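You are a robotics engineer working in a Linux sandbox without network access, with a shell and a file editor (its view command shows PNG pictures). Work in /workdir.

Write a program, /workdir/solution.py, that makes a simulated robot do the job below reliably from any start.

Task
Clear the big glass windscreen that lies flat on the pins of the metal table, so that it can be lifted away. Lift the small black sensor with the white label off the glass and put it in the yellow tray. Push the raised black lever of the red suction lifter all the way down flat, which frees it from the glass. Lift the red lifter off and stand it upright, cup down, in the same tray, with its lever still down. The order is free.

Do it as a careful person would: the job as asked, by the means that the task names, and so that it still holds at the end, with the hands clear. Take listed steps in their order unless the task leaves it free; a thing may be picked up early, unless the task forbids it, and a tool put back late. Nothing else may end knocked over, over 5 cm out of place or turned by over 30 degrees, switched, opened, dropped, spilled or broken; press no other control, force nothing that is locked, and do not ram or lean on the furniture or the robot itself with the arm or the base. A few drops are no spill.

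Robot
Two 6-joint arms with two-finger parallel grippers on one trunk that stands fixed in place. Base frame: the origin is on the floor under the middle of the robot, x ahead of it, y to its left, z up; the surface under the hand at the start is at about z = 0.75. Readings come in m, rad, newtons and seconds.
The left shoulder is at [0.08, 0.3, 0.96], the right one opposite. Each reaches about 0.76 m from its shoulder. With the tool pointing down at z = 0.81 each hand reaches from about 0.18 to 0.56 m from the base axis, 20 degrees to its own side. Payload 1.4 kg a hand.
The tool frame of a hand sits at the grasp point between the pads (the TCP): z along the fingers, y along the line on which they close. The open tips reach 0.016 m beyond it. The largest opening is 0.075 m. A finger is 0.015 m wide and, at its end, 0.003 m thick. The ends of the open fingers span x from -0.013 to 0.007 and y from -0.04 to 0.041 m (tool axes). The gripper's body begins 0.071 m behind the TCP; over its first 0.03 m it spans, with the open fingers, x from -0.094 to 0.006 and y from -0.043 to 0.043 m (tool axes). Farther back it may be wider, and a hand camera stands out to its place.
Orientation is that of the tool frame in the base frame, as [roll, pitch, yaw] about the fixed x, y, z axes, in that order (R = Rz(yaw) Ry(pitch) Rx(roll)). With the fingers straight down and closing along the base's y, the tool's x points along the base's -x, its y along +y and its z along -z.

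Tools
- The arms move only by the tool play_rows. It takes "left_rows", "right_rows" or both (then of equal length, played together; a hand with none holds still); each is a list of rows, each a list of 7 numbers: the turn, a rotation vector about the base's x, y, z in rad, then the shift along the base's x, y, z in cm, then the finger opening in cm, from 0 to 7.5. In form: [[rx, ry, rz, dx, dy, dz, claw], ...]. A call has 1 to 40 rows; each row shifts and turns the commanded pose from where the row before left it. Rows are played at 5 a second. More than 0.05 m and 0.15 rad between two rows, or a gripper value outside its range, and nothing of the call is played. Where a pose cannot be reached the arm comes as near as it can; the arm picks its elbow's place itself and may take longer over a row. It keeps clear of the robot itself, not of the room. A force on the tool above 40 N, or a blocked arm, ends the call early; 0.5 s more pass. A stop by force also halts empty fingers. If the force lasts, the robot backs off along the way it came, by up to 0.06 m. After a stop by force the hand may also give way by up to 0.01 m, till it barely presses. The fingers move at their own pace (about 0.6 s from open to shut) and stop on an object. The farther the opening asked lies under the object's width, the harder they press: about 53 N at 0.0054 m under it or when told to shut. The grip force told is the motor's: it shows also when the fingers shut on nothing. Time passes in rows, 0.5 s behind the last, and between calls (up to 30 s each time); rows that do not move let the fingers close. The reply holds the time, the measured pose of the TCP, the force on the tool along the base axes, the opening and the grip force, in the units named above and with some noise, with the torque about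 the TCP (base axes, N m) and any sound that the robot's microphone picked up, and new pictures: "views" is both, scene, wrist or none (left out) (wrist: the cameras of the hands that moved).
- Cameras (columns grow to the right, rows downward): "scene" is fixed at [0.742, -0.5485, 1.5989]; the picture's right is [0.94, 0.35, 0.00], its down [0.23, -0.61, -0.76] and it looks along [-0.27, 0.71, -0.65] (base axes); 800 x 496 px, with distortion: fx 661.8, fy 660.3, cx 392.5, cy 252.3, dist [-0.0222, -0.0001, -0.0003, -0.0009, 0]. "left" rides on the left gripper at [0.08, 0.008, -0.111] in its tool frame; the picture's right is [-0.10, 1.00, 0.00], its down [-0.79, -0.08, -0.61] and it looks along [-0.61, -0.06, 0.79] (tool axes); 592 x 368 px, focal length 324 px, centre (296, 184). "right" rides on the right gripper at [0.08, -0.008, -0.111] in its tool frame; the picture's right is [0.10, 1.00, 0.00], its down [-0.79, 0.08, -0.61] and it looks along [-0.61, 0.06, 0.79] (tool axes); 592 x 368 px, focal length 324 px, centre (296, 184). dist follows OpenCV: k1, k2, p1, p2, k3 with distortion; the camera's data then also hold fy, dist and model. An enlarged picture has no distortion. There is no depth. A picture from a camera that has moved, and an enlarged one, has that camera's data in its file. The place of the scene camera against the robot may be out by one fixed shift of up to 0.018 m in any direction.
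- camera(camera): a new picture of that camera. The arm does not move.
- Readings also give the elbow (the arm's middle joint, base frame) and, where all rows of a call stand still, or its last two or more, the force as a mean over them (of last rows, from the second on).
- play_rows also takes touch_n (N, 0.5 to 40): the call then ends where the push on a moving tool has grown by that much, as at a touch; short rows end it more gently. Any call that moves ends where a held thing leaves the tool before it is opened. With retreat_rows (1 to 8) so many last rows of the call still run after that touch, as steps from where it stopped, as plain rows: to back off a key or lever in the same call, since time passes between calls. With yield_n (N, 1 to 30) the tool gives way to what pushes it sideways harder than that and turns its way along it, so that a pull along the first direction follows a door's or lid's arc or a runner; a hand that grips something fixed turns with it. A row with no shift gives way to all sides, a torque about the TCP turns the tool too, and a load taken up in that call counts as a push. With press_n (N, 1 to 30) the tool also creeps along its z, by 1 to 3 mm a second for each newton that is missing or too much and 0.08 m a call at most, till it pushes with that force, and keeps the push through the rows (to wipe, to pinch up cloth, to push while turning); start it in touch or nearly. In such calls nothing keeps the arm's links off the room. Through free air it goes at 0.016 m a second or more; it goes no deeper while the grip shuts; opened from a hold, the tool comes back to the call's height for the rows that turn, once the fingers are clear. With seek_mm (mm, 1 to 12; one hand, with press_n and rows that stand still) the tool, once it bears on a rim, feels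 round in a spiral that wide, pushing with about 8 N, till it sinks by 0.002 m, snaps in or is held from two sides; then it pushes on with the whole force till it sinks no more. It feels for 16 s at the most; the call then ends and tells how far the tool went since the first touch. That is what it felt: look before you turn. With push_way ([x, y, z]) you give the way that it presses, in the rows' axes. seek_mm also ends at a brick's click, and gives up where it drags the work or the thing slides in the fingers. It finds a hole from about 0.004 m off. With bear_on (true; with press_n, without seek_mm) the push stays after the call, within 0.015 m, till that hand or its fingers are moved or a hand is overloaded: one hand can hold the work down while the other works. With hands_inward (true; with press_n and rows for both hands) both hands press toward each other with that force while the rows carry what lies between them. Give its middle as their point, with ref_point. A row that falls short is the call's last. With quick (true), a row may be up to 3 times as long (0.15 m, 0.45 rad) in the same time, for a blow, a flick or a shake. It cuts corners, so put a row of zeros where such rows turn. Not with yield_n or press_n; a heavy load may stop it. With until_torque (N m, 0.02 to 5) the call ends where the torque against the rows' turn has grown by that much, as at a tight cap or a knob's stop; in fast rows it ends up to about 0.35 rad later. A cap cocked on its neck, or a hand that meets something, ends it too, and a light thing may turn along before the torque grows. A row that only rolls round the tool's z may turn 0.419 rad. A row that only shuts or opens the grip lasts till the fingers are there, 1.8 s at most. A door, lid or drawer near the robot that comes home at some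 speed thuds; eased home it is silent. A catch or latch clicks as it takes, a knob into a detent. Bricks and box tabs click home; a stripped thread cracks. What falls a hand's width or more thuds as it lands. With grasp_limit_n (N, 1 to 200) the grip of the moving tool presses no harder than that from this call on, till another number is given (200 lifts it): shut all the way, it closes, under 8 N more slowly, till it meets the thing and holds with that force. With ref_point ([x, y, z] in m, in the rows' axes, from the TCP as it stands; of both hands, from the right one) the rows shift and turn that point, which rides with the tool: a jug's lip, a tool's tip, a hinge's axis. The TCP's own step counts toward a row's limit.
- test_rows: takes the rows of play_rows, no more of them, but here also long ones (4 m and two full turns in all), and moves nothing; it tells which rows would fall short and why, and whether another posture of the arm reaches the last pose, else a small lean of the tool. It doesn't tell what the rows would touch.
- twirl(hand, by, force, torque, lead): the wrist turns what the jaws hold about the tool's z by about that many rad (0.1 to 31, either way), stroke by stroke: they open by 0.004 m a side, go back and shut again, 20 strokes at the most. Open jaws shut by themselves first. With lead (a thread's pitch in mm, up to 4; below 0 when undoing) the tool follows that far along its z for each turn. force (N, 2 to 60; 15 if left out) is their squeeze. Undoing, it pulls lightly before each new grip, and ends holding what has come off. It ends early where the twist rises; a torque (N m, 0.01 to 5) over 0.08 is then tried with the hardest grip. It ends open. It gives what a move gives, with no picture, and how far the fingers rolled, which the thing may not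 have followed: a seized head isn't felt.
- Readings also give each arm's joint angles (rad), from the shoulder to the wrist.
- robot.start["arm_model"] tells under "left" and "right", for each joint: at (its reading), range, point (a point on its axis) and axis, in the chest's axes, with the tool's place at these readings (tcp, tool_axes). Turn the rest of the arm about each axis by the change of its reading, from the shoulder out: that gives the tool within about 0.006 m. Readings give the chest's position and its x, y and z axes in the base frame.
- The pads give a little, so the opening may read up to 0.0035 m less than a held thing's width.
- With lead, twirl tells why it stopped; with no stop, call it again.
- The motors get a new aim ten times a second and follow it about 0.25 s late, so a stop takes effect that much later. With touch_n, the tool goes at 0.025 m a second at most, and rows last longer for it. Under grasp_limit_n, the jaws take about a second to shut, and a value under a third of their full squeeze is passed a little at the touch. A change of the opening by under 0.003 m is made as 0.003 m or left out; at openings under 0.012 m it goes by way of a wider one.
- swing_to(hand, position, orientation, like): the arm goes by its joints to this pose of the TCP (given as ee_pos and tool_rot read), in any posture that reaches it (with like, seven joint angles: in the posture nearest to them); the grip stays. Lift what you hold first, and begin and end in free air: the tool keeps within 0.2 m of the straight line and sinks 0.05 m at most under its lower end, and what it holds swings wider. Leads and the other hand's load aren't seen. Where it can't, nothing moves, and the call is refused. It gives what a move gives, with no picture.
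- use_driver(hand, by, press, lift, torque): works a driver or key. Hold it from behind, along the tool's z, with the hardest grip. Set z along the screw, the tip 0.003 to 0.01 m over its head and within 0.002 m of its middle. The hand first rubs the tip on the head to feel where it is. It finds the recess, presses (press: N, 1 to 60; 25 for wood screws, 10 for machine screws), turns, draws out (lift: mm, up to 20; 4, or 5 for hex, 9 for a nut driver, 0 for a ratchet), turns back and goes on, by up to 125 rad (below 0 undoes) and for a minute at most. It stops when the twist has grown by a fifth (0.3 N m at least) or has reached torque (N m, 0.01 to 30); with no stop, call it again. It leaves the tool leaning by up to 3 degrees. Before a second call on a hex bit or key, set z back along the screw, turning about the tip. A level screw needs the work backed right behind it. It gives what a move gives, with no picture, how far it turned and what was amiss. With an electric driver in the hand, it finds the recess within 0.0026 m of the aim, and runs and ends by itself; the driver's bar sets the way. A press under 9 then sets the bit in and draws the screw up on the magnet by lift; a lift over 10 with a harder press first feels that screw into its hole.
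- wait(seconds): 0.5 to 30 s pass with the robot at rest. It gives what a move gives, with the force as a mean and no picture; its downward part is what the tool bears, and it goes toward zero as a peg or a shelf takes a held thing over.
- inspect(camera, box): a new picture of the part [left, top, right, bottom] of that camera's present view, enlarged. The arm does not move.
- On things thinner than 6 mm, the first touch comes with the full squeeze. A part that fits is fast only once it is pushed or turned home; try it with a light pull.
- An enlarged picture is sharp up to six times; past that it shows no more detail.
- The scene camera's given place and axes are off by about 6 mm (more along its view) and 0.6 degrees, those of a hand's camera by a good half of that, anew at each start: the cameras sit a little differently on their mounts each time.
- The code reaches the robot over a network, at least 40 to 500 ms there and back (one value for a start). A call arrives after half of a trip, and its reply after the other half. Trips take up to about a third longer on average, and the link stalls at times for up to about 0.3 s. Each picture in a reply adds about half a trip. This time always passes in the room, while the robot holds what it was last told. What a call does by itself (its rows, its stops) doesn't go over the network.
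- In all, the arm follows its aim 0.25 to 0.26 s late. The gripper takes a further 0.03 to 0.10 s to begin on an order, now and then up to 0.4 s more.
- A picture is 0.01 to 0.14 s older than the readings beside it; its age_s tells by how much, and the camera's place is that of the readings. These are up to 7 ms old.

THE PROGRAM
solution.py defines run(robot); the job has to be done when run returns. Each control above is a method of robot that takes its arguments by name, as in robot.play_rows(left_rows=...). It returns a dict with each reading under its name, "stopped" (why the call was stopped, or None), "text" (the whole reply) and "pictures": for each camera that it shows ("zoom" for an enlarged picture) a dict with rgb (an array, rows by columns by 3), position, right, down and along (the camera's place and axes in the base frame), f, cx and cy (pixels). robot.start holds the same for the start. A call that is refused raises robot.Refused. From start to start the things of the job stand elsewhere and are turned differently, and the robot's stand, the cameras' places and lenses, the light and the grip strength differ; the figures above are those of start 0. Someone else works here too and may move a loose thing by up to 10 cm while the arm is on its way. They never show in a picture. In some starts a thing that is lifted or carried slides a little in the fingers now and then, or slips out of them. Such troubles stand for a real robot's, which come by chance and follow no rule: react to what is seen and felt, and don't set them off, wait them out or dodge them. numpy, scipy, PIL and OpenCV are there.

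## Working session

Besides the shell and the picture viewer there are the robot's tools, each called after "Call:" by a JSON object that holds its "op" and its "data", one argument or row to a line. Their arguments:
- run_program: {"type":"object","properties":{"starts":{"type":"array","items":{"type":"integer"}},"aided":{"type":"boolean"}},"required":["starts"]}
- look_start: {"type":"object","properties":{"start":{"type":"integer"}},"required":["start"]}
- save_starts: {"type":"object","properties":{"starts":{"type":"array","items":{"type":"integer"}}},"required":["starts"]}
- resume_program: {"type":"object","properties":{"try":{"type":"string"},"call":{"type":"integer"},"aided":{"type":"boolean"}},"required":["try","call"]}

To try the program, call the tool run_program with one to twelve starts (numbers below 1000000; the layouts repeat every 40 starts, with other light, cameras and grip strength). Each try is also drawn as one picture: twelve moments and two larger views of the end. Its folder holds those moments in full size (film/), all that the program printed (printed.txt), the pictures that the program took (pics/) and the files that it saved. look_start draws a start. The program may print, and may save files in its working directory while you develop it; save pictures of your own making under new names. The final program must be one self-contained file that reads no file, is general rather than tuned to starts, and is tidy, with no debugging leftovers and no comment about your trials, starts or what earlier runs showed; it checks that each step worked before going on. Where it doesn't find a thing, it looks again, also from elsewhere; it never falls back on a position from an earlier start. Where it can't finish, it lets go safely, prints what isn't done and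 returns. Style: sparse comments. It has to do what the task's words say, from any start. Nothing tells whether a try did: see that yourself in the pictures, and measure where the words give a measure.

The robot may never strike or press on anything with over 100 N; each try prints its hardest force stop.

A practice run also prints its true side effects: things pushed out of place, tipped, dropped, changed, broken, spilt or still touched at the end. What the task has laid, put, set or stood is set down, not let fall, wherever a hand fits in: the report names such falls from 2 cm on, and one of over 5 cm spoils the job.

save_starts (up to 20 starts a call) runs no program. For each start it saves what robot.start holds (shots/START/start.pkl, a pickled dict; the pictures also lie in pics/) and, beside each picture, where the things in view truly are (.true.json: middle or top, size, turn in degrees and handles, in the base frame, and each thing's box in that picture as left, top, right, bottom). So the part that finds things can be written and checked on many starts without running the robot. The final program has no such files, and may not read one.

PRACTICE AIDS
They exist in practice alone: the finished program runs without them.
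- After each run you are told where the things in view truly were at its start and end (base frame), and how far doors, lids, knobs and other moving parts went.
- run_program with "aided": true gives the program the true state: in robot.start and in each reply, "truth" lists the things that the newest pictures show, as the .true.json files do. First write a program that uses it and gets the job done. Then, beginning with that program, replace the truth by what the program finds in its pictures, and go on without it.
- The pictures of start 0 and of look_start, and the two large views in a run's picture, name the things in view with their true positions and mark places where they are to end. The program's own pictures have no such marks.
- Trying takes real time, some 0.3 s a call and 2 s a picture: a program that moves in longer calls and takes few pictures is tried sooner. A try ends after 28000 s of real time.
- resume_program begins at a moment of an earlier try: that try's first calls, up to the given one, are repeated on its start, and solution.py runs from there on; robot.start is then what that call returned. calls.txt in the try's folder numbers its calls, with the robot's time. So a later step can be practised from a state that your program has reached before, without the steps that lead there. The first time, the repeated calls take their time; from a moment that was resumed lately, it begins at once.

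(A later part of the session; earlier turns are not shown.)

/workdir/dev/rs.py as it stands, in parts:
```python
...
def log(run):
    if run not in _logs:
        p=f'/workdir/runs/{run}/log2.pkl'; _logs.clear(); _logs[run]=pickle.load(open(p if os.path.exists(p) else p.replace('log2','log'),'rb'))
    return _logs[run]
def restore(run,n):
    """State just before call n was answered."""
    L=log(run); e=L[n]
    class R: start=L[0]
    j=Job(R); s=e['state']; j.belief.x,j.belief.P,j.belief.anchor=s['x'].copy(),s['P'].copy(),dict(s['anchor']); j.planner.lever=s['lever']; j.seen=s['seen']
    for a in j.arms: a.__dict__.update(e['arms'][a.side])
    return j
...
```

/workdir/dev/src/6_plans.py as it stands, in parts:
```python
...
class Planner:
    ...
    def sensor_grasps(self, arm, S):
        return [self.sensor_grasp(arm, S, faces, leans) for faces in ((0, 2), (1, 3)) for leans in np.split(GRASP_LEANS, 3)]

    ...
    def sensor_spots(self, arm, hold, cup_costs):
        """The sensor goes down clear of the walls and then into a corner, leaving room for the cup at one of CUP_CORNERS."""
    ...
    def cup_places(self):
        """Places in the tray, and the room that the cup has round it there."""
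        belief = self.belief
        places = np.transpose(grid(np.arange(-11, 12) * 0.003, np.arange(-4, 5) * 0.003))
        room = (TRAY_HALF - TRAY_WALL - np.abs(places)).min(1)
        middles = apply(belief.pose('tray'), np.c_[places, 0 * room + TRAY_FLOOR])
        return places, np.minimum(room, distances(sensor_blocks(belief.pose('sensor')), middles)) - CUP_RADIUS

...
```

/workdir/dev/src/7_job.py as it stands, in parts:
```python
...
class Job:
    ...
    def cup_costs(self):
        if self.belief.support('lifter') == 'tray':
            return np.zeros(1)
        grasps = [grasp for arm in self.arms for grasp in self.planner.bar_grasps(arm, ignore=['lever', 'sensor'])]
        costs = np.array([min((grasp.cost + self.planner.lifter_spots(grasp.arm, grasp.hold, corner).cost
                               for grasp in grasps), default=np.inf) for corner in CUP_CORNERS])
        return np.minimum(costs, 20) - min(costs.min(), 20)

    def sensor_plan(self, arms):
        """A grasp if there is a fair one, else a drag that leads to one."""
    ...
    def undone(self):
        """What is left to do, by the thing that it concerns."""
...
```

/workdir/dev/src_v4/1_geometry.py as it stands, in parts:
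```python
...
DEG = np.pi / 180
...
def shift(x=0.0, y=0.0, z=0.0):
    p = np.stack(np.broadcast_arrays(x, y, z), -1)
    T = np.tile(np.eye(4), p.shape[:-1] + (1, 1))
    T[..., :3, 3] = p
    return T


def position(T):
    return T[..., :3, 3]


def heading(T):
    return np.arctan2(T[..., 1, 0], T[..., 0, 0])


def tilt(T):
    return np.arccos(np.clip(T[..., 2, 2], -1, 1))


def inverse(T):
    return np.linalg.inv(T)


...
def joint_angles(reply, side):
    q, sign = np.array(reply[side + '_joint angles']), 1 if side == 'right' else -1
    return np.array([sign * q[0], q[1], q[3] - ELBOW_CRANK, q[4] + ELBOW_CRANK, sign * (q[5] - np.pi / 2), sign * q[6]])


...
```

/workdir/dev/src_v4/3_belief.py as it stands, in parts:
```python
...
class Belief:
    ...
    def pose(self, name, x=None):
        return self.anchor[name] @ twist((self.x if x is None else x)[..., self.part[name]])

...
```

```bash
cd /workdir && cat dev/debug.py dev/rs.py dev/ev.sh dev/build.sh dev/p1.py; ls; ls runs 2>/dev/null | tail -20
```

```text
# ================= development harness
import pickle, time, traceback
np.set_printoptions(precision=1, suppress=True, linewidth=200)
LOG, EVENTS, TRUTH, NOW = [], [], {}, {'n': 0, 't': 0}
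def ev(*a):
    EVENTS.append('%3d %5.1f ' % (NOW['n'], NOW['t']) + ' '.join(map(str, a)))
class Spy:
    def __init__(s, robot): s.robot, s.start, s.Refused = robot, robot.start, robot.Refused; s.take(robot.start)
    def take(s, r):
        NOW['t'] = r.get('time_s', NOW['t'])
        for t in r.get('truth') or []: TRUTH[t['name']] = {**TRUTH.get(t['name'], {}), **t}
    def __getattr__(s, name):
        def call(**k):
            r = getattr(s.robot, name)(**k); NOW['n'] += 1; s.take(r)
            j = NOW.get('job')
            LOG.append(dict(n=NOW['n'], name=name, reply=r, args=k, arms=j and {a.side: dict(load=a.load, held=a.held, hold=a.hold, goal=a.goal.copy(), aim=a.aim.copy(), trim=a.trim.copy(), claw=a.claw, q=a.q.copy(), width=a.width) for a in j.arms},
                            state=j and dict(x=j.belief.x.copy(), P=j.belief.P.copy(), anchor=dict(j.belief.anchor), lever=j.planner.lever, seen={k: set(v) for k, v in j.seen.items()})))
            if 'heard' in r['text']: ev('   ', [x for x in r['text'].split('\n') if 'heard' in x])
            if r.get('stopped'): ev('   STOP', r['stopped'])
            return r
        return call
def true_pose(name):
    t = TRUTH.get({'lifter': 'suction lifter', 'tray': 'kit tray', 'sensor': 'rain sensor'}[name])
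    if not t or 'centre' not in t: return None
    c = np.array(t['centre']); yaw = t['yaw'] + (90 if name == 'lifter' else 0)
    return c, yaw, t.get('tilt')
def err(b, name):
    t = true_pose(name)
    if t is None or name not in b.anchor: return ''
    T = b.pose(name) @ shift(z={'lifter': 0.0485, 'tray': 0.0175, 'sensor': 0.011}[name]); m = 360 if name == 'sensor' else 180
    return 'err ' + str(np.r_[1000 * (position(T) - t[0]), (heading(T) / DEG - t[1] + m / 2) % m - m / 2].round().astype(int))
def wrap(cls, name, after):
    f = getattr(cls, name)
    def g(s, *a, **k):
        r = f(s, *a, **k); after(s, r, *a, **k); return r
    setattr(cls, name, g)
def lean_of(T): return np.degrees(np.arccos(-T[2, 2]))
wrap(Belief, 'fit', lambda s, r, *a: NOW.setdefault('q', []).append('%.2f/%.1f' % (r.quality, r.extent)))
_sight = Belief.sight
def sight(s, thing, view, roam=True):
    rel = lambda: position(inverse(view.pose(s.x)) @ s.pose(thing.name)) if thing.name in s.anchor else np.full(3, np.nan)
    NOW['q'] = []; a = rel(); anchor = s.anchor.get(thing.name); r = _sight(s, thing, view, roam); b = rel()
    ev('    sight', thing.name, 'scene' if view.f > 450 else 'hand', 'ok' if r else 'MISS', 'NEW' * (s.anchor.get(thing.name) is not anchor), ' '.join(NOW['q'][:4]), 'd', 1000 * (b - a), 'range %.2f' % np.linalg.norm(b), err(s, thing.name)); return r
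Belief.sight = sight
_hold = Belief.hold
def hold(s, view, side, h):
    r = _hold(s, view, side, h); v = untwist(h @ inverse(r)); ev('    hold', 'MISS' * (r is h), v[:3] / DEG, v[3:] * 1000); return r
Belief.hold = hold
_lever = lever_angle
def lever_angle(*a):
    r = _lever(*a); ev('    lever seen %.0f' % (r / DEG), 'true', TRUTH.get('red lifter lever', {}).get('now')); return r
def state(a): return 'miss %s lean %.0f q %s' % ((1000 * a.miss()).round().astype(int), lean_of(a.tool()), np.array2string(a.q, precision=2))
wrap(Job, 'travel', lambda s, r, a, q: ev('  travel', a.side, state(a), held_err(a), things()))
wrap(Arm, 'settle', lambda a, r, *x, **k: ev('  settle', (1000 * a.miss()).round().astype(int), 'trim', a.trim / DEG))
def in_tray(name):
    t, y = true_pose(name), true_pose('tray')
    if not t or not y or t[0][2] > 0.9: return ''
    return ' tray' + str((1000 * position(inverse(shift(*y[0]) @ turn(Z, y[1] * DEG)) @ shift(*t[0]))[:2]).round().astype(int))
def held_err(a):
    if not a.held or not true_pose(a.held): return ''
    return 'HELD' + str((1000 * (position(a.tool() @ inverse(a.hold) @ shift(z={'lifter': 0.0485, 'sensor': 0.011}[a.held])) - true_pose(a.held)[0])).round().astype(int))
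def things(): return ' '.join('%s %s y%.0f t%s%s' % (n[0], (1000 * t[0]).round().astype(int), t[1], t[2], in_tray(n)) for n in ('sensor', 'lifter') for t in [true_pose(n)] if t)
wrap(Arm, 'slide', lambda a, r, *x, **k: ev('  slide', (1000 * a.miss()).round().astype(int), (1000 * position(a.tool())).round().astype(int), held_err(a), things(), TRUTH.get('red lifter lever', {}).get('now', '')))
wrap(Arm, 'grip', lambda a, r, c: ev('  grip', c, a.width, things()))
def announce(name):
    f = getattr(Job, name)
    def g(s, *a, **k):
        p = a[0] if a and isinstance(a[0], Plan) else None
        ev(name.upper(), *(['cost %.1f' % p.cost, p.arm and 'lean %.0f' % lean_of(p.stages[1])] if p else [x.name for x in a if hasattr(x, 'name')]))
        try: return f(s, *a, **k)
        except Setback as e: ev('SETBACK in', name, e); raise
    setattr(Job, name, g)
for _n in ('fetch_sensor', 'drag_sensor', 'place_sensor', 'push_lever', 'fetch_lifter', 'place_lifter', 'approach', 'look', 'find', 'pull_tray'): announce(_n)
def planned(s, r, plan, thing):
    if plan.arm.held:
        T = inverse(s.belief.pose("tray")) @ r[2] @ inverse(plan.arm.hold)
        ev('  spot', (1000 * position(T)).round().astype(int), 'yaw %.0f tilt %.0f' % (heading(T) / DEG, tilt(T) / DEG), 'tray', err(s.belief, 'tray'))
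wrap(Job, 'approach', planned)
def run(robot):
    t0 = time.process_time()
    try:
        job = NOW['job'] = Job(Spy(robot)); job.run()
    except Exception:
        print(traceback.format_exc()[-900:]); ev(traceback.format_exc())
    b = NOW['job'].belief
    for s in SIDES: ev(s, b.x[b.part[s]][:6] / DEG, b.x[b.part[s]][6:9] * 1000, b.x[b.part[s]][9:12] / DEG, b.x[b.part[s]][12:] * 1000)
    print('calls', NOW['n'], 'time', NOW['t'], 'cpu %.0f' % (time.process_time() - t0))
    open('events.txt', 'w').write('\n'.join(EVENTS) + '\n'); pickle.dump([robot.start] + LOG, open('log.pkl', 'wb'))
import sys,pickle,os,glob,time
exec(''.join(open(f).read() for f in sorted(glob.glob('/workdir/dev/src/*.py'))))
np.set_printoptions(precision=3,suppress=True,linewidth=200)
_logs={}
def log(run):
    if run not in _logs:
        p=f'/workdir/runs/{run}/log2.pkl'; _logs.clear(); _logs[run]=pickle.load(open(p if os.path.exists(p) else p.replace('log2','log'),'rb'))
    return _logs[run]
def restore(run,n):
    """State just before call n was answered."""
    L=log(run); e=L[n]
    class R: start=L[0]
    j=Job(R); s=e['state']; j.belief.x,j.belief.P,j.belief.anchor=s['x'].copy(),s['P'].copy(),dict(s['anchor']); j.planner.lever=s['lever']; j.seen=s['seen']
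    for a in j.arms: a.__dict__.update(e['arms'][a.side])
    return j
def expose(rgb,g):
    if g==1: return np.asarray(rgb)
    x=np.asarray(rgb)/255.; x=np.where(x<0.04045,x/12.92,((x+0.055)/1.055)**2.4)*g; x=np.clip(x,0,1)
    return (255*np.where(x<0.0031308,12.92*x,1.055*x**(1/2.4)-0.055)).round().astype(np.uint8)
def view_of(j,run,n,g=1):
    (cam,pic),=log(run)[n]['reply']['pictures'].items(); pic={**pic,'rgb':expose(pic['rgb'],g)}
    if cam=='scene': return j.belief.scene_view(pic),None
    a=j.arms[SIDES.index(cam)]; return j.belief.hand_view(cam,pic,a.q,a.load,a.unhidden()),a
#!/bin/sh
grep -v "lever seen\|settle" /workdir/runs/$1/events.txt | sed 's/  */ /g; s/; the commanded.*//' | if [ -z "$3" ]; then sed 's/ l \[[^]]*\] y[-0-9]* t[-0-9None]*//'; else sed 's/ s \[[^]]*\] y[-0-9]* t[-0-9None]*//'; fi | cut -c1-150 | awk -v a=${2%-*} -v b=${2#*-} '$1>=a && $1<=b'
#!/bin/sh
cd /workdir; cat dev/src/*.py > solution.py
[ "$1" = final ] || cat dev/debug.py >> solution.py
python3 -c "import solution" && wc -l solution.py
exec(open('dev/lib.py').read())
class Fake:
    def __init__(s,d): s.start=d
def setup(s):
    d,T=load(s); b=Belief(d); b.x[:9]=0; b.x[15:24]=0
    for n in T: b.put(n,T[n])
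    b.copy('lifter','station')
    arms=[Arm(Fake(d),side,b) for side in SIDES]
    for a in arms: a.q=a.goal=PARKED[a.side]
    return b,arms,Planner(b,arms)
def lean(T): return np.degrees(np.arccos(-T[2,2]))
if __name__=='__main__':
  for s in (map(int,sys.argv[1:]) if sys.argv[1:] else STARTS):
    b,arms,P=setup(s); t0=time.time(); o=f'{s:2d}'
    S=b.pose('sensor')
    for a in arms:
        g=P.sensor_grasp(a,S); o+=f' | {a.side[0]} g {g.cost:4.1f}'+(f' l{lean(g.stages[1]):2.0f}' if g.arm else '    ')
        dr=P.sensor_drag(a,S) if g.cost>3 else Plan(); o+=f' d {dr.cost:4.1f}'+(f' {100*np.linalg.norm(position(dr.stages[1])-position(dr.stages[3])):2.0f}cm' if dr.arm else '     ')
        hold=g.hold if g.arm else placed(pointing(0,45*DEG),[0,0,0.013],PINCH)
        p=P.sensor_spots(a,hold,np.zeros(4)); o+=f' p {p.cost:4.1f}'+(f' l{lean(p.stages[1]):2.0f}' if p.arm else '    ')
    t1=time.time()
    lv=cheapest([P.lever_push(a) for a in arms]); o+=f' | lever {lv.cost:4.1f}'
    P.lever=0
    gs=[g for a in arms for g in P.bar_grasps(a)]
    ps=[P.lifter_spots(g.arm,g.hold) for g in gs]
    k=np.argmin([g.cost+p.cost for g,p in zip(gs,ps)])
    o+=f' bar n{len(gs)} {gs[k].arm.side[0]} {gs[k].cost:4.1f} l{lean(gs[k].stages[1]):2.0f} p {ps[k].cost:4.1f}'+(f' l{lean(ps[k].stages[1]):2.0f}' if ps[k].arm else '    ')
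    print(o,'%.0f+%.0fs'%(t1-t0,time.time()-t1),flush=True)
dev
pics
runs
shots
solution.py
start0
031_start31
031_start32
031_start33
031_start34
031_start36
031_start37
031_start38
032_start13
032_start16
032_start39
033_start0
033_start13
033_start34
033_start39
034_start0
034_start27
034_start34
034_start36
034_start38
034_start40
```

```bash
cd /workdir && cp -r dev/src dev/src_v5 && dev/ev.sh 034_start0 0-120 | grep -v "sight" | head -90
```

```text
 4 18.0 FETCH_SENSOR
 4 18.0 LOOK lifter
 6 34.3 travel right miss [-1 2 -2] lean 52 q [ 0.5 0.67 0.74 0.81 -0.16 1.72] s [784 -43 980] y12 t4
 7 34.3 LOOK tray
 8 41.7 travel right miss [-1 -2 -1] lean 15 q [0.9 0.52 1.27 1.25 0.2 0.29] s [784 -43 980] y12 t4
 9 41.7 LOOK sensor
 10 50.6 travel right miss [ 2 1 -8] lean 59 q [ 0.36 0.58 0.66 0.93 0.17 -1.7 ] s [784 -43 980] y12 t4
 11 50.6 APPROACH cost 11.3 lean 82
 12 53.8 grip 0.04 0.0401 s [784 -43 980] y12 t4
 13 59.4 travel right miss [-1 -1 8] lean 86 q [ 0.32 1.22 0.29 0.2 -0.26 -1.56] s [784 -43 980] y12 t4
 15 63.7 slide [-1 0 -5] [ 770 -56 1036] s [784 -43 980] y12 t4 51.9
 19 69.4 DRAG_SENSOR
 20 71.6 slide [1 2 3] [ 773 -54 1020] s [784 -43 980] y12 t4 51.9
 21 73.4 slide [0 2 2] [ 772 -53 1019] s [785 -43 980] y12 t4 51.9
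 22 77.2 slide [ 0 1 -2] [ 763 -58 1015] s [784 -43 980] y12 t4 51.9
 23 78.7 slide [0 3 3] [ 763 -56 1020] s [785 -43 979] y12 t4 51.9
 24 80.5 slide [ 1 2 -3] [ 762 -57 1038] s [785 -43 979] y12 t4 51.9
 24 80.5 LOOK sensor
 25 83.1 travel right miss [ 2 0 -7] lean 83 q [ 0.32 1.06 0.39 0.3 -0.41 -1.69] s [785 -43 979] y12 t4
 26 83.1 SETBACK in drag_sensor the sensor did not follow the finger
 26 83.1 SETBACK in fetch_sensor the sensor did not follow the finger
 26 83.1 FETCH_SENSOR
 26 83.1 LOOK sensor
 27 88.5 travel right miss [-2 1 1] lean 87 q [ 0.33 1.07 0.49 0.11 -0.42 -1.76] s [785 -43 979] y12 t4
 28 88.5 APPROACH cost 11.7 lean 82
 29 92.3 travel right miss [ 0 -1 3] lean 85 q [ 0.33 1.24 0.25 0.23 -0.25 -1.55] s [785 -43 979] y12 t4
 31 94.0 slide [ 1 0 -6] [ 768 -56 1035] s [785 -43 979] y12 t4 51.9
 33 97.0 DRAG_SENSOR
 34 99.1 slide [1 0 1] [ 769 -56 1018] s [785 -43 979] y12 t4 51.9
 35 100.7 slide [ 2 0 -3] [ 769 -56 1013] s [788 -41 979] y13 t4 51.9
 36 104.7 slide [ 1 0 -2] [ 758 -59 1015] s [784 -42 981] y13 t6 51.9
 37 106.2 slide [2 0 0] [ 759 -59 1017] s [783 -43 979] y13 t4 51.9
 38 108.0 slide [ 1 0 -10] [ 758 -60 1031] s [783 -43 980] y13 t4 51.9
 38 108.0 LOOK sensor
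 39 110.6 travel right miss [ 1 1 -9] lean 90 q [ 0.38 1.1 0.51 0.01 -0.13 -1.78] s [783 -43 980] y13 t4
 40 110.6 FETCH_SENSOR
 40 110.6 LOOK sensor
 41 115.9 travel right miss [ 1 3 -8] lean 90 q [ 0.39 1.1 0.51 0.01 -0.13 -1.78] s [783 -43 980] y13 t4
 42 115.9 APPROACH cost 11.4 lean 82
 43 120.1 travel right miss [-1 1 4] lean 86 q [ 0.33 1.21 0.31 0.19 -0.25 -1.55] s [783 -43 980] y13 t4
 45 121.8 slide [0 1 3] [ 763 -52 1044] s [783 -43 980] y13 t4 51.9
 48 126.1 DRAG_SENSOR
 49 128.4 slide [ 1 -2 -3] [ 765 -55 1014] s [783 -43 980] y13 t4 51.9
 50 130.4 STOP stopped in row 5 (right hand): the arm was blocked (hand on something outside)
 51 131.2 SETBACK in drag_sensor the right arm was stopped (stopped in row 5 (right hand): the arm was blocked (hand on something outside)
 51 131.2 SETBACK in fetch_sensor the right arm was stopped (stopped in row 5 (right hand): the arm was blocked (hand on something outside)
 51 131.2 FETCH_SENSOR
 51 131.2 LOOK sensor
 52 142.9 STOP stopped in row 33 (right hand): the force on the tool passed its limit at 40 N (the readings are from after the stop)
 53 143.7 SETBACK in look the right arm was stopped (stopped in row 33 (right hand): the force on the tool passed its limit at 40 N (the readings are 
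 53 143.7 SETBACK in fetch_sensor the right arm was stopped (stopped in row 33 (right hand): the force on the tool passed its limit at 40 N (the readi
 53 143.7 FETCH_SENSOR
 53 143.7 LOOK sensor
 54 181.7 STOP stopped in row 1 (right hand): the arm was blocked (forearm on something outside)
 55 182.7 STOP stopped (right hand): the force on the tool passed its limit at 40 N (the readings are from after the stop)
 55 182.7 SETBACK in look the right arm was stopped (stopped in row 1 (right hand): the arm was blocked (forearm on something outside)
 55 182.7 SETBACK in fetch_sensor the right arm was stopped (stopped in row 1 (right hand): the arm was blocked (forearm on something outside)
 55 182.7 FETCH_SENSOR
 55 182.7 LOOK sensor
 56 235.5 STOP stopped in row 1 (right hand): the arm was blocked (forearm on something outside)
 57 237.5 STOP stopped (right hand): the arm was blocked (forearm on something outside)
 57 237.5 SETBACK in look the right arm was stopped (stopped in row 1 (right hand): the arm was blocked (forearm on something outside)
 57 237.5 SETBACK in fetch_sensor the right arm was stopped (stopped in row 1 (right hand): the arm was blocked (forearm on something outside)
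 57 237.5 PUSH_LEVER
 57 237.5 LOOK lifter
 58 244.8 STOP stopped in row 1 (right hand): the arm was blocked (forearm on something outside)
 59 246.7 STOP stopped (right hand): the force on the tool passed its limit at 40 N (the readings are from after the stop)
 59 246.7 SETBACK in look the right arm was stopped (stopped in row 1 (right hand): the arm was blocked (forearm on something outside)
 59 246.7 SETBACK in push_lever the right arm was stopped (stopped in row 1 (right hand): the arm was blocked (forearm on something outside)
 59 246.7 PUSH_LEVER
 59 246.7 LOOK lifter
 60 252.5 STOP stopped in row 1 (right hand): the arm was blocked (forearm on something outside)
 61 253.6 STOP stopped (right hand): the force on the tool passed its limit at 40 N (the readings are from after the stop)
 61 253.6 SETBACK in look the right arm was stopped (stopped in row 1 (right hand): the arm was blocked (forearm on something outside)
 61 253.6 SETBACK in push_lever the right arm was stopped (stopped in row 1 (right hand): the arm was blocked (forearm on something outside)
 61 253.6 PUSH_LEVER
 61 253.6 LOOK lifter
 62 260.0 STOP stopped in row 1 (right hand): the arm was blocked (forearm on something outside)
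 63 261.8 STOP stopped (right hand): the force on the tool passed its limit at 40 N (the readings are from after the stop)
 63 261.8 SETBACK in look the right arm was stopped (stopped in row 1 (right hand): the arm was blocked (forearm on something outside)
 63 261.8 SETBACK in push_lever the right arm was stopped (stopped in row 1 (right hand): the arm was blocked (forearm on something outside)
 63 261.8 PUSH_LEVER
 63 261.8 LOOK lifter
 64 269.3 STOP stopped in row 1 (right hand): the force on the tool passed its limit at 40 N (the readings are from after the stop)
 65 271.6 STOP stopped (right hand): the force on the tool passed its limit at 40 N (the readings are from after the stop)
 65 271.6 SETBACK in look the right arm was stopped (stopped in row 1 (right hand): the force on the tool passed its limit at 40 N (the readings are f
 65 271.6 SETBACK in push_lever the right arm was stopped (stopped in row 1 (right hand): the force on the tool passed its limit at 40 N (the readings
 65 271.6 PUSH_LEVER
 65 271.6 LOOK lifter
 66 279.4 STOP stopped in row 1 (right hand): the force on the tool passed its limit at 40 N (the readings are from after the stop)
```

```bash
cd /workdir && dev/ev.sh 034_start40 0-220 | grep -v "sight" | head -130
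```

```text
 4 18.6 FETCH_SENSOR
 4 18.6 LOOK lifter
 6 35.0 travel right miss [-1 0 -2] lean 52 q [ 0.49 0.67 0.74 0.81 -0.16 1.72] s [784 -43 980] y12 t4
 7 35.0 LOOK tray
 8 42.3 travel right miss [ 0 -1 2] lean 16 q [ 0.93 0.58 1.35 1. -0.06 0.31] s [784 -43 980] y12 t4
 9 42.3 LOOK sensor
 10 51.4 travel right miss [1 0 2] lean 60 q [ 0.35 0.59 0.63 0.95 0.17 -1.7 ] s [784 -43 980] y12 t4
 11 51.4 APPROACH cost 11.4 lean 82
 12 54.8 grip 0.04 0.04 s [784 -43 980] y12 t4
 13 60.5 travel right miss [0 1 4] lean 85 q [ 0.32 1.25 0.23 0.24 -0.26 -1.55] s [784 -43 980] y12 t4
 15 64.8 slide [ 1 1 -5] [ 774 -55 1036] s [784 -43 980] y12 t4 51.9
 19 70.8 DRAG_SENSOR
 20 73.1 slide [0 0 1] [ 773 -56 1018] s [784 -43 980] y12 t4 51.9
 21 74.6 slide [ 1 1 -1] [ 774 -55 1015] s [785 -43 980] y13 t4 51.9
 22 78.3 slide [-3 -1 6] [ 763 -60 1023] s [780 -44 980] y13 t4 51.9
 23 79.8 slide [ 0 0 15] [ 765 -59 1032] s [781 -44 980] y13 t4 51.9
 24 81.7 slide [ 0 0 -2] [ 765 -60 1039] s [781 -44 980] y13 t4 51.9
 24 81.7 LOOK sensor
 25 83.9 travel right miss [ 2 0 -10] lean 88 q [ 0.34 1.11 0.42 0.12 -0.37 -1.67] s [781 -44 980] y13 t4
 26 83.9 FETCH_SENSOR
 26 83.9 LOOK sensor
 27 89.0 travel right miss [ 1 1 -2] lean 88 q [ 0.34 1.09 0.47 0.11 -0.42 -1.76] s [781 -44 980] y13 t4
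 28 89.0 APPROACH cost 11.2 lean 82
 29 93.2 travel right miss [0 0 0] lean 85 q [ 0.33 1.22 0.3 0.2 -0.25 -1.54] s [781 -44 980] y13 t4
 31 95.2 slide [ 0 1 -4] [ 768 -53 1036] s [781 -44 980] y13 t4 51.9
 32 96.8 DRAG_SENSOR
 33 99.0 slide [ 1 -2 3] [ 770 -55 1019] s [781 -44 980] y12 t4 51.9
 34 100.7 slide [0 0 0] [ 769 -54 1016] s [781 -44 980] y13 t4 51.9
 35 104.8 slide [ 1 -1 0] [ 758 -59 1017] s [776 -45 981] y13 t5 51.9
 36 106.5 slide [ 1 -1 2] [ 757 -59 1019] s [775 -45 980] y13 t4 51.9
 37 108.4 slide [ 1 -1 -9] [ 756 -59 1032] s [775 -46 980] y13 t4 51.9
 37 108.4 LOOK sensor
 38 111.2 travel right miss [ 1 1 -4] lean 91 q [ 0.39 1.08 0.54 -0.01 -0.13 -1.78] s [775 -46 980] y13 t4
 39 111.2 FETCH_SENSOR
 39 111.2 LOOK sensor
 40 118.8 travel right miss [ 2 0 -7] lean 79 q [ 0.37 1.02 0.39 0.42 -0.32 -1.75] s [775 -46 980] y13 t4
 41 118.8 APPROACH cost 10.4 lean 82
 42 123.5 travel right miss [2 1 4] lean 85 q [ 0.33 1.25 0.23 0.23 -0.25 -1.55] s [775 -46 980] y13 t4
 44 125.3 slide [ 1 -1 -8] [ 765 -54 1033] s [775 -46 980] y13 t4 51.9
 47 129.8 DRAG_SENSOR
 48 132.0 slide [0 0 7] [ 765 -52 1023] s [775 -46 980] y13 t4 51.9
 49 133.7 slide [0 1 1] [ 765 -50 1017] s [776 -45 980] y13 t4 51.9
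 50 138.8 slide [ 1 -1 0] [ 748 -59 1017] s [764 -49 982] y13 t5 51.9
 51 140.5 slide [1 0 4] [ 748 -59 1021] s [763 -50 980] y12 t4 51.9
 52 142.4 slide [ 1 -1 -4] [ 747 -60 1038] s [763 -50 980] y12 t4 51.9
 52 142.4 LOOK sensor
 53 144.5 travel right miss [ 0 0 -7] lean 87 q [ 0.39 1.05 0.58 0.06 -0.24 -1.7 ] s [763 -50 980] y12 t4
 54 144.5 FETCH_SENSOR
 54 144.5 LOOK sensor
 55 152.9 travel right miss [ 0 0 -5] lean 87 q [ 0.39 1.04 0.58 0.06 -0.24 -1.7 ] s [763 -50 980] y12 t4
 56 152.9 APPROACH cost 8.5 lean 80
 57 157.3 travel right miss [ 0 0 -2] lean 83 q [ 0.34 1.16 0.39 0.21 -0.25 -1.56] s [763 -50 980] y12 t4
 59 159.2 slide [ 0 -1 -1] [ 756 -51 1041] s [763 -50 980] y12 t4 51.9
 59 159.2 DRAG_SENSOR
 60 161.4 slide [-1 0 3] [ 756 -49 1021] s [763 -50 980] y12 t4 51.9
 61 163.1 slide [-1 1 1] [ 755 -49 1018] s [764 -49 980] y12 t4 51.9
 62 169.8 slide [1 1 2] [ 719 -63 1020] s [729 -61 983] y13 t4 51.9
 63 171.6 slide [2 0 4] [ 719 -64 1022] s [729 -61 981] y13 t4 51.9
 64 173.4 slide [ 0 0 -10] [ 717 -64 1033] s [729 -61 981] y13 t4 51.9
 64 173.4 LOOK sensor
 65 175.9 travel right miss [ 0 0 -6] lean 91 q [ 0.37 0.88 0.97 -0.25 -0.29 -1.77] s [729 -61 981] y13 t4
 66 175.9 FETCH_SENSOR
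 66 175.9 LOOK sensor
 68 197.8 travel right miss [-1 0 4] lean 79 q [0.29 1. 0.52 0.31 0.14 1.71] s [729 -61 981] y13 t4
 69 197.8 APPROACH cost 6.5 lean 72
 70 201.4 grip 0 0.0 s [729 -61 981] y13 t4
 71 203.6 travel right miss [-1 0 0] lean 77 q [0.33 1.12 0.46 0.29 0.24 1.59] s [729 -61 981] y13 t4
 73 206.7 slide [-1 1 2] [ 748 -49 1022] s [729 -61 981] y13 t4 51.9
 73 206.7 DRAG_SENSOR
 74 210.3 slide [1 1 4] [ 750 -48 1001] s [729 -61 981] y13 t4 51.9
 75 212.0 slide [0 1 2] [749 -48 998] s [729 -61 981] y13 t4 51.9
 76 217.1 slide [0 2 0] [712 -61 999] s [694 -72 982] y14 t2 51.9
 77 218.7 slide [2 1 3] [ 714 -62 1002] s [693 -72 982] y13 t2 51.9
 78 220.8 slide [ 0 0 -6] [ 715 -62 1017] s [693 -71 982] y13 t4 51.9
 78 220.8 LOOK sensor
 79 223.1 travel right miss [ 0 2 -2] lean 74 q [0.28 0.89 0.63 0.4 0.09 1.68] s [693 -71 982] y13 t4
 80 223.1 FETCH_SENSOR
 80 223.1 LOOK sensor
 81 226.3 travel right miss [ 0 2 -2] lean 74 q [0.28 0.89 0.63 0.4 0.09 1.68] s [693 -71 982] y13 t4
 82 226.3 APPROACH cost 3.9 lean 69
 83 230.2 grip 0.075 0.0748 s [693 -71 982] y13 t4
 84 237.5 travel right miss [-1 0 -1] lean 69 q [0.39 0.77 0.82 0.41 0.19 0.01] s [693 -71 982] y13 t4
 86 237.5 LOOK sensor
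 87 248.4 travel right miss [ 1 0 -1] lean 66 q [ 0.35 0.65 0.76 0.65 -0.14 -1.44] s [693 -71 982] y13 t4
 89 255.8 travel right miss [0 1 5] lean 70 q [0.39 0.76 0.81 0.41 0.19 0.01] s [693 -71 982] y13 t4
 90 257.3 slide [0 1 5] [ 666 -73 1028] s [693 -71 982] y13 t4 51.9
 92 261.2 slide [ 0 1 -2] [685 -69 983] s [693 -71 982] y13 t4 51.9
 96 267.3 grip 0 0.0552 s [693 -73 982] y13 t4
 97 269.6 slide [ -1 -2 -15] [ 684 -72 1010] HELD[ 1 3 -2] s [ 692 -74 1007] y13 t5 51.9
 97 269.6 PLACE_SENSOR
 97 269.6 APPROACH cost 1.5 lean 38
 98 278.8 travel right miss [ 0 -3 1] lean 38 q [ 0.63 0.76 1.14 1.21 -0.65 -1.37] HELD[-1 11 -1] s [371 21 833] y118 t32 tray[ 51 -24]
101 281.4 slide [0 0 1] [372 30 840] HELD[-2 11 -1] s [371 23 833] y118 t32 tray[ 49 -23] 51.9
101 281.4 spot [ 68 -25 16] yaw 180 tilt 32 tray err [-1 15 1 0]
102 283.8 slide [-1 0 1] [371 30 798] HELD[-3 12 -2] s [371 23 792] y118 t32 tray[ 49 -23] 51.9
103 285.7 slide [-2 -1 -1] [375 20 792] HELD[-1 10 -2] s [373 14 785] y118 t32 tray[ 58 -25] 51.9
104 287.6 slide [ 1 -1 1] [378 19 783] HELD[-1 10 -2] s [376 14 776] y118 t32 tray[ 59 -22] 51.9
105 289.3 grip 0.067 0.0672 s [372 21 765] y119 t0 tray[ 51 -23]
106 291.9 slide [ 1 -2 -1] [377 19 834] s [372 21 765] y119 t0 tray[ 51 -23] 51.9
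106 291.9 LOOK sensor
107 296.0 travel right miss [-1 2 0] lean 39 q [ 0.66 0.79 1.07 1.18 -0.66 -0.06] s [372 21 765] y119 t0 tray[ 51 -23]
108 296.0 PUSH_LEVER
108 296.0 LOOK lifter
112 320.2 travel left miss [0 1 1] lean 56 q [-0.34 0.7 0.59 0.91 -0.33 1.73] s [372 21 765] y119 t0 tray[ 51 -23]
113 320.2 LOOK tray
114 329.1 travel left miss [-2 0 0] lean 7 q [-0.48 0.33 1.7 1.06 -0.1 0.01] s [372 21 765] y119 t0 tray[ 51 -23]
115 329.1 LOOK lifter
116 337.4 travel left miss [0 1 0] lean 52 q [-0.32 0.54 0.93 0.64 0.16 -1.77] s [372 21 765] y119 t0 tray[ 51 -23]
117 337.4 APPROACH cost 0.0 lean 54
118 339.8 grip 0 0.0 s [372 21 765] y119 t0 tray[ 51 -23]
119 343.0 travel left miss [-1 1 0] lean 54 q [-0.2 0.64 0.77 0.66 0.12 -1.61] s [372 21 765] y119 t0 tray[ 51 -23]
121 344.8 slide [-1 1 1] [ 677 114 1076] s [372 21 765] y119 t0 tray[ 51 -23] 51.9
122 347.7 slide [-2 -5 15] [ 675 106 1063] s [372 21 765] y119 t0 tray[ 51 -23] 50.2
123 350.0 slide [-8 -6 -6] [ 662 104 1036] s [372 21 765] y119 t0 tray[ 51 -23] 26.6
124 352.2 ['heard: click']
124 352.2 slide [ -8 -4 -20] [ 654 106 1013] s [372 21 765] y119 t0 tray[ 51 -23] -0.0
125 354.7 slide [-2 -2 -9] [ 654 106 1011] s [372 21 765] y119 t0 tray[ 51 -23] -0.0
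126 356.8 slide [ 2 -1 4] [ 656 106 1010] s [372 21 765] y119 t0 tray[ 51 -23] -0.0
127 359.1 slide [ 0 0 -5] [ 630 112 1052] s [372 21 765] y119 t0 tray[ 51 -23] -0.0
127 359.1 FETCH_LIFTER
127 359.1 LOOK lifter
128 362.0 travel left miss [-1 1 0] lean 70 q [-0.21 0.51 1.01 0.29 0.13 -1.64] s [372 21 765] y119 t0 tray[ 51 -23]
129 362.0 APPROACH cost inf lean 65
130 364.3 grip 0.048 0.048 s [372 21 765] y119 t0 tray[ 51 -23]
131 366.4 travel left miss [0 0 3] lean 65 q [-0.16 0.55 1.13 0.22 0.21 -1.74] s [372 21 765] y119 t0 tray[ 51 -23]
133 368.3 slide [0 1 1] [ 681 124 1066] s [372 21 765] y119 t0 tray[ 51 -23] -0.0
134 371.6 slide [-1 0 2] [ 722 107 1046] s [372 21 765] y119 t0 tray[ 51 -23] -0.0
136 375.0 grip 0 0.0208 s [372 21 765] y119 t0 tray[ 51 -23]
140 378.9 slide [ -3 0 -11] [ 719 107 1048] HELD[1 0 3] s [372 21 765] y119 t0 tray[ 51 -23] -0.0
144 382.8 slide [-2 0 -3] [ 721 106 1071] HELD[0 2 2] s [372 21 765] y119 t0 tray[ 51 -23] -0.0
```

```bash
cd /workdir && cat > /tmp/a.py <<'E'
exec(open('dev/rs.py').read())
j=restore('034_start40',109)
b,P=j.belief,j.planner
print('sensor in tray',position(inverse(b.pose('tray'))@b.pose('sensor')), heading(inverse(b.pose('tray'))@b.pose('sensor'))/DEG, 'tray',position(b.pose('tray')),heading(b.pose('tray'))/DEG)
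print('room',P.cup_places()[1].max(), j.undone())
cc=j.cup_costs(); print(cc)
for a in j.arms:
    for g in P.sensor_grasps(a,b.pose('sensor')):
        if g.arm:
            s=P.sensor_spots(a,g.hold,cc)
            print(a.side,'%.1f'%g.cost,'lean %.0f'%np.degrees(np.arccos(-g.stages[1][2,2])),'spot %.1f'%s.cost)
        else: print(a.side,'none')
print(j.sensor_plan(j.arms).cost)
j=restore('034_start40',98)
b,P=j.belief,j.planner
cc=j.cup_costs(); print(cc)
a=j.arms[1]
s=P.sensor_spots(a,a.hold,cc); print(s.cost); 
for T in s.stages: 
    R=inverse(b.pose('tray'))@T@inverse(a.hold); print(position(R),position(R@shift(z=0.011)),tilt(R)/DEG)
E
OMP_NUM_THREADS=1 python3 /tmp/a.py; dev/ev.sh 034_start40 97-108
```

```text
sensor in tray [ 0.052 -0.022  0.003] -177.92738821328672 tray [0.369 0.09  0.751] -63.0692134490616
room 0.0026722042820292446 {'lifter': 'the lifter does not stand in the tray and its lever is not down', 'sensor': 'the sensor leaves no room for the lifter'}
[0.164 0.    0.557 0.09 ]
left 0.1 lean 5 spot 0.4
left 0.4 lean 25 spot 0.4
left none
left 1.5 lean 20 spot 0.9
left 1.3 lean 35 spot 0.9
left none
right 0.1 lean 5 spot 0.4
right 0.3 lean 25 spot 0.4
right none
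right 1.5 lean 20 spot 0.9
right 1.3 lean 35 spot 0.9
right none
0.48300507088515343
[0.296 0.296 0.    0.   ]
1.4788177141378394
[ 0.057 -0.025  0.071] [ 0.052 -0.025  0.081] 32.000000000000014
[ 0.058 -0.025  0.028] [ 0.052 -0.025  0.038] 32.000000000000014
[ 0.068 -0.025  0.016] [ 0.062 -0.025  0.026] 32.000000000000014
[ 0.067 -0.025  0.066] [ 0.062 -0.025  0.076] 32.000000000000014
 97 269.6 slide [ -1 -2 -15] [ 684 -72 1010] HELD[ 1 3 -2] s [ 692 -74 1007] y13 t5 51.9
 97 269.6 PLACE_SENSOR
 97 269.6 APPROACH cost 1.5 lean 38
 98 278.8 travel right miss [ 0 -3 1] lean 38 q [ 0.63 0.76 1.14 1.21 -0.65 -1.37] HELD[-1 11 -1] s [371 21 833] y118 t32 tray[ 51 -24]
 99 278.8 sight tray hand MISS 0.20/0.4 0.20/0.4 0.09/0.2 d [0. 0. 0.] range 0.24 err [-1 16 1 0]
100 278.8 sight tray scene ok 0.91/0.8 0.47/0.5 0.91/0.8 d [-0.4 1.8 -0. ] range 1.11 err [-1 15 1 0]
101 281.4 slide [0 0 1] [372 30 840] HELD[-2 11 -1] s [371 23 833] y118 t32 tray[ 49 -23] 51.9
101 281.4 spot [ 68 -25 16] yaw 180 tilt 32 tray err [-1 15 1 0]
102 283.8 slide [-1 0 1] [371 30 798] HELD[-3 12 -2] s [371 23 792] y118 t32 tray[ 49 -23] 51.9
103 285.7 slide [-2 -1 -1] [375 20 792] HELD[-1 10 -2] s [373 14 785] y118 t32 tray[ 58 -25] 51.9
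104 287.6 slide [ 1 -1 1] [378 19 783] HELD[-1 10 -2] s [376 14 776] y118 t32 tray[ 59 -22] 51.9
105 289.3 grip 0.067 0.0672 s [372 21 765] y119 t0 tray[ 51 -23]
106 291.9 slide [ 1 -2 -1] [377 19 834] s [372 21 765] y119 t0 tray[ 51 -23] 51.9
106 291.9 LOOK sensor
107 296.0 travel right miss [-1 2 0] lean 39 q [ 0.66 0.79 1.07 1.18 -0.66 -0.06] s [372 21 765] y119 t0 tray[ 51 -23]
108 296.0 sight sensor hand ok 1.04/1.0 d [ 9.3 -1.8 12.6] range 0.22 err [ 1 12 0 0]
108 296.0 sight tray hand ok 0.98/1.0 d [-1.3 1.6 -1.4] range 0.25 err [ 0 13 1 0]
108 296.0 PUSH_LEVER
108 296.0 LOOK lifter
```

```bash
cd /workdir && cat > /tmp/a.py <<'E'
exec(open('dev/rs.py').read())
L=log('034_start0')
for n in list(range(13,25))+list(range(43,56)):
    e=L[n]; r=e['reply']; a=e['arms']['right']
    if e['name']=='camera': continue
    print(n,e['name'][:5],len(e['args'].get('right_rows',[])),'q',joint_angles(r,'right'),'goal',a['goal'][1:4],'prev aim',a['aim'][1:4],'trim',a['trim'][1:4],'F',np.round(r['right_force']), (r['stopped'] or '')[:40])
print(L[50]['reply']['text'][:900])
print(L[0]['arm_model']['right']['range'])
E
OMP_NUM_THREADS=1 python3 /tmp/a.py
```

```text
13 play_ 25 q [ 0.319  1.218  0.287  0.203 -0.257 -1.557] goal [1.237 0.269 0.214] prev aim [0.589 0.641 0.936] trim [0. 0. 0.] F [ 0. -0.  2.] 
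15 play_ 6 q [ 0.325  1.269  0.207  0.25  -0.252 -1.553] goal [1.28  0.174 0.262] prev aim [1.248 0.263 0.207] trim [0. 0. 0.] F [4. 0. 1.] 
16 play_ 4 q [ 0.326  1.285  0.149  0.263 -0.257 -1.546] goal [1.28  0.174 0.262] prev aim [1.29  0.168 0.268] trim [ 0.009 -0.03   0.01 ] F [4. 0. 1.] 
17 play_ 4 q [ 0.323  1.265  0.181  0.27  -0.257 -1.552] goal [1.28  0.174 0.262] prev aim [1.299 0.138 0.279] trim [ 0.008 -0.022  0.009] F [ 4.  1. -0.] 
18 play_ 4 q [ 0.321  1.332  0.081  0.303 -0.257 -1.546] goal [1.28  0.174 0.262] prev aim [1.277 0.158 0.277] trim [ 0.012 -0.024  0.007] F [ 5.  2. -1.] 
19 play_ 4 q [ 0.326  1.236  0.243  0.193 -0.259 -1.552] goal [1.28  0.174 0.262] prev aim [1.302 0.144 0.262] trim [-0.004  0.004 -0.031] F [-1. -2. -2.] 
20 play_ 8 q [ 0.326  1.328  0.135  0.282 -0.257 -1.566] goal [1.314 0.152 0.304] prev aim [1.265 0.184 0.224] trim [-0.004  0.004 -0.031] F [ 3.  1. -0.] 
21 play_ 5 q [ 0.328  1.312  0.17   0.263 -0.253 -1.566] goal [1.314 0.152 0.304] prev aim [1.32 0.15 0.28] trim [-0.004  0.004 -0.031] F [ 1. -1.  2.] 
22 play_ 16 q [ 0.326  1.189  0.423  0.144 -0.253 -1.566] goal [1.186 0.406 0.178] prev aim [1.352 0.17  0.347] trim [-0.004  0.004 -0.031] F [4. 2. 2.] 
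23 play_ 5 q [ 0.328  1.192  0.409  0.142 -0.253 -1.566] goal [1.186 0.406 0.178] prev aim [1.202 0.438 0.217] trim [-0.004  0.004 -0.031] F [ 7.  2. -0.] 
24 play_ 6 q [ 0.326  1.171  0.416  0.114 -0.257 -1.548] goal [1.158 0.415 0.143] prev aim [1.172 0.416 0.14 ] trim [-0.004  0.004 -0.031] F [ 4.  2. -1.] 
43 play_ 11 q [ 0.332  1.21   0.31   0.191 -0.253 -1.55 ] goal [1.217 0.303 0.201] prev aim [ 1.077  0.523 -0.002] trim [-0.  0. -0.] F [-3. -0.  1.] 
45 play_ 5 q [ 0.33   1.25   0.231  0.233 -0.255 -1.55 ] goal [1.238 0.263 0.217] prev aim [1.227 0.297 0.208] trim [-0.  0. -0.] F [6. 3. 1.] 
46 play_ 4 q [ 0.326  1.218  0.327  0.188 -0.257 -1.546] goal [1.238 0.263 0.217] prev aim [1.249 0.257 0.224] trim [-0.003  0.01  -0.005] F [-6. -1. -1.] 
47 play_ 4 q [ 0.332  1.265  0.21   0.243 -0.255 -1.552] goal [1.238 0.263 0.217] prev aim [1.224 0.278 0.206] trim [ 0.003 -0.01   0.004] F [5. 2. 1.] 
48 play_ 4 q [ 0.326  1.239  0.263  0.217 -0.257 -1.546] goal [1.238 0.263 0.217] prev aim [1.251 0.247 0.228] trim [-0.005  0.006 -0.004] F [-12.  -4.  -1.] 
49 play_ 8 q [ 0.326  1.281  0.226  0.275 -0.255 -1.566] goal [1.269 0.248 0.256] prev aim [1.223 0.275 0.207] trim [-0.005  0.006 -0.004] F [-12.  -3.  -1.] 
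50 play_ 5 q [ 0.328  1.3    0.193  0.259 -0.255 -1.569] goal [1.269 0.248 0.256] prev aim [1.274 0.248 0.259] trim [-0.005  0.006 -0.004] F [8. 3. 0.] stopped in row 5 (right hand): the arm w
51 swing 0 q [ 0.328  1.304  0.191  0.249 -0.257 -1.569] goal [1.3   0.193 0.259] prev aim [1.3   0.193 0.259] trim [-0.005  0.006 -0.004] F [4. 2. 0.] 
52 play_ 33 q [ 0.354  1.175 -0.072  0.233  0.18  -0.215] goal [ 1.173  0.418 -0.021] prev aim [1.3   0.193 0.259] trim [-0.  0. -0.] F [8. 3. 9.] stopped in row 33 (right hand): the forc
53 swing 0 q [ 0.354  1.15   0.015  0.2    0.181 -0.22 ] goal [ 1.175 -0.072  0.233] prev aim [ 1.175 -0.072  0.233] trim [-0.  0. -0.] F [-4. -1.  2.] 
54 play_ 37 q [ 0.585  1.813  0.189 -1.114 -0.159 -2.08 ] goal [1.031 0.439 0.491] prev aim [ 1.175 -0.072  0.233] trim [-0.  0. -0.] F [-158. -101.   85.] stopped in row 1 (right hand): the arm w
55 swing 0 q [ 0.583  1.812  0.182 -1.116 -0.161 -2.08 ] goal [ 1.813  0.189 -1.114] prev aim [ 1.813  0.189 -1.114] trim [-0.  0. -0.] F [-131.  -83.   72.] stopped (right hand): the force on the t
time_s: 130.4
left_ee_pos: [0.283, 0.5818, 1.1267]
left_tool_rot: [-3.135, 1.295, -2.229]
left_force: [-0.3, -0.2, -0.7]
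left_ft_torque: [0.0, -0.03, 0.01]
left_gripper_width: 0.0749
left_grasp_force: 0.1
left_joint angles: [-0.899, -0.508, 0.0, 2.145, 0.209, 1.576, 0.003]
left_elbow: [-0.0068, 0.215, 1.191]
right_ee_pos: [0.7872, -0.0536, 1.0055]
right_tool_rot: [-1.745, 0.047, -0.991]
right_force: [7.5, 2.7, 0.0]
right_ft_torque: [0.03, 0.04, 0.0]
right_gripper_width: 0.0398
right_grasp_force: 0.0
right_joint angles: [0.328, 1.3, 0.0, 0.433, 0.019, 1.316, -1.569]
right_elbow: [0.32, -0.2119, 1.0309]
right joints allow a turn about the tool's z of: [0.175, -0.349]
chest position: [-0.0, 0.0, 0.96]
chest axes: [[1.0, 0.0, 0.0], [0.0, 1.0, 0.0], [0.0, 0.0, 1.0]]
stops so far: 1
stopped in row 5 (right hand): the arm was blocked (hand on something outside); the commanded pose is now the me
[[-2.58309, 3.01942], [-1.53589, 2.05949], [0.0, 0.0], [0.03491, 3.05433], [-1.53589, 1.53589], [0.03491, 3.10669], [-2.05949, 2.05949]]
```

```bash
cd /workdir && grep -n "lever seen\|not down\|slipped\|LOOK lifter\|PUSH\|FETCH\|PLACE\|click" runs/034_start36/events.txt | cut -c1-140 | head -70; grep -h "lever seen" runs/03[1-4]*/events.txt | awk '{print $5, ($7=="None"?"None":int($7+0.5))}' | sort | uniq -c
```

```text
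4:  4  18.9 FETCH_SENSOR
5:  4  18.9 LOOK lifter
8:  7  41.5     lever seen 52 true 51.9
30: 22  92.1 FETCH_SENSOR
46: 34 138.2 PLACE_SENSOR
63: 46 175.3 PUSH_LEVER
64: 46 175.3 LOOK lifter
67: 51 199.2     lever seen 52 true 51.9
71: 53 207.3 LOOK lifter
74: 55 215.8     lever seen 52 true 51.9
79: 58 222.3     lever seen 52 true 51.9
84: 62 231.9     ['heard: click']
89: 65 239.1 FETCH_LIFTER
90: 65 239.1 LOOK lifter
93: 68 251.1     lever seen 0 true -0.0
98: 71 257.1     lever seen 0 true -0.0
108: 87 279.8 PLACE_LIFTER
122:118 320.1 LOOK lifter
125:120 324.4     lever seen 6 true -0.0
126:120 324.4 FETCH_LIFTER
127:120 324.4 LOOK lifter
131:122 330.3     lever seen 20 true -0.0
132:122 330.3 SETBACK in fetch_lifter the lever is not down
133:122 330.3 PUSH_LEVER
134:122 330.3 LOOK lifter
138:124 337.8     lever seen 6 true -0.0
139:124 337.8 FETCH_LIFTER
140:124 337.8 LOOK lifter
144:126 346.6     lever seen 20 true -0.0
145:126 346.6 SETBACK in fetch_lifter the lever is not down
146:126 346.6 PUSH_LEVER
147:126 346.6 LOOK lifter
150:131 379.2     lever seen 6 true -0.0
151:131 379.2 FETCH_LIFTER
152:131 379.2 LOOK lifter
156:136 403.9     lever seen 6 true -0.0
161:138 406.9     lever seen 6 true -0.0
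171:160 438.7 PLACE_LIFTER
186:189 476.7 LOOK lifter
190:191 479.6     lever seen 13 true -0.0
191:191 479.6 FETCH_LIFTER
192:191 479.6 LOOK lifter
196:193 485.5     lever seen 13 true -0.0
201:195 490.5     lever seen 0 true -0.0
208:206 506.7 SETBACK in fetch_lifter the lifter slipped out of the fingers
214:211 523.8 FETCH_LIFTER
215:211 523.8 LOOK lifter
218:214 541.5     lever seen 32 true -0.0
219:214 541.5 SETBACK in fetch_lifter the lever is not down
220:214 541.5 FETCH_SENSOR
235:224 581.7 PLACE_SENSOR
253:235 607.6 PUSH_LEVER
254:235 607.6 LOOK lifter
257:240 632.4     lever seen 0 true -0.0
258:240 632.4 FETCH_LIFTER
259:240 632.4 LOOK lifter
262:242 640.3     lever seen 0 true -0.0
267:245 645.6     lever seen 0 true -0.0
277:263 672.1 PLACE_LIFTER
291:303 722.7 LOOK lifter
294:305 727.0     lever seen 0 true -0.0
    113 0 0
      2 13 0
      2 20 0
      1 32 0
     80 52 52
     11 6 0
```

```bash
cd /workdir && cat dev/pics.py dev/ed.py; du -sh runs; df -h . | tail -1
```

```text
import pickle,sys
from PIL import Image,ImageDraw
L=pickle.load(open(f'runs/{sys.argv[1]}/log.pkl','rb')); ns=list(map(int,sys.argv[2:]))
ims=[(e['n'],p['rgb']) for e in L[1:] for p in e['reply'].get('pictures',{}).values() if not ns or e['n'] in ns]
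c=3 if len(ims)>4 else 2; w,h=(533,331) if c==3 else (740,460)
M=Image.new('RGB',(w*c,h*((len(ims)+c-1)//c)))
for i,(n,r) in enumerate(ims):
    a=Image.fromarray(r).resize((w,h),Image.LANCZOS); ImageDraw.Draw(a).text((5,5),str(n),fill=(0,255,0),font_size=20); M.paste(a,(w*(i%c),h*(i//c)))
M.save('/tmp/p.png')
def edit(p, *pairs):
    p='/workdir/dev/src/'+p; s=open(p).read()
    for a,b in pairs:
        if isinstance(a,tuple):
            i=s.index(a[0]); j=s.index(a[1],i) if a[1] else len(s); s=s[:i]+b+s[j:]
        else:
            assert s.count(a)==1,(p,a,s.count(a)); s=s.replace(a,b)
    open(p,'w').write(s)
3.9G	runs
/dev/vda        252G  5.8G   76G   8% /
```

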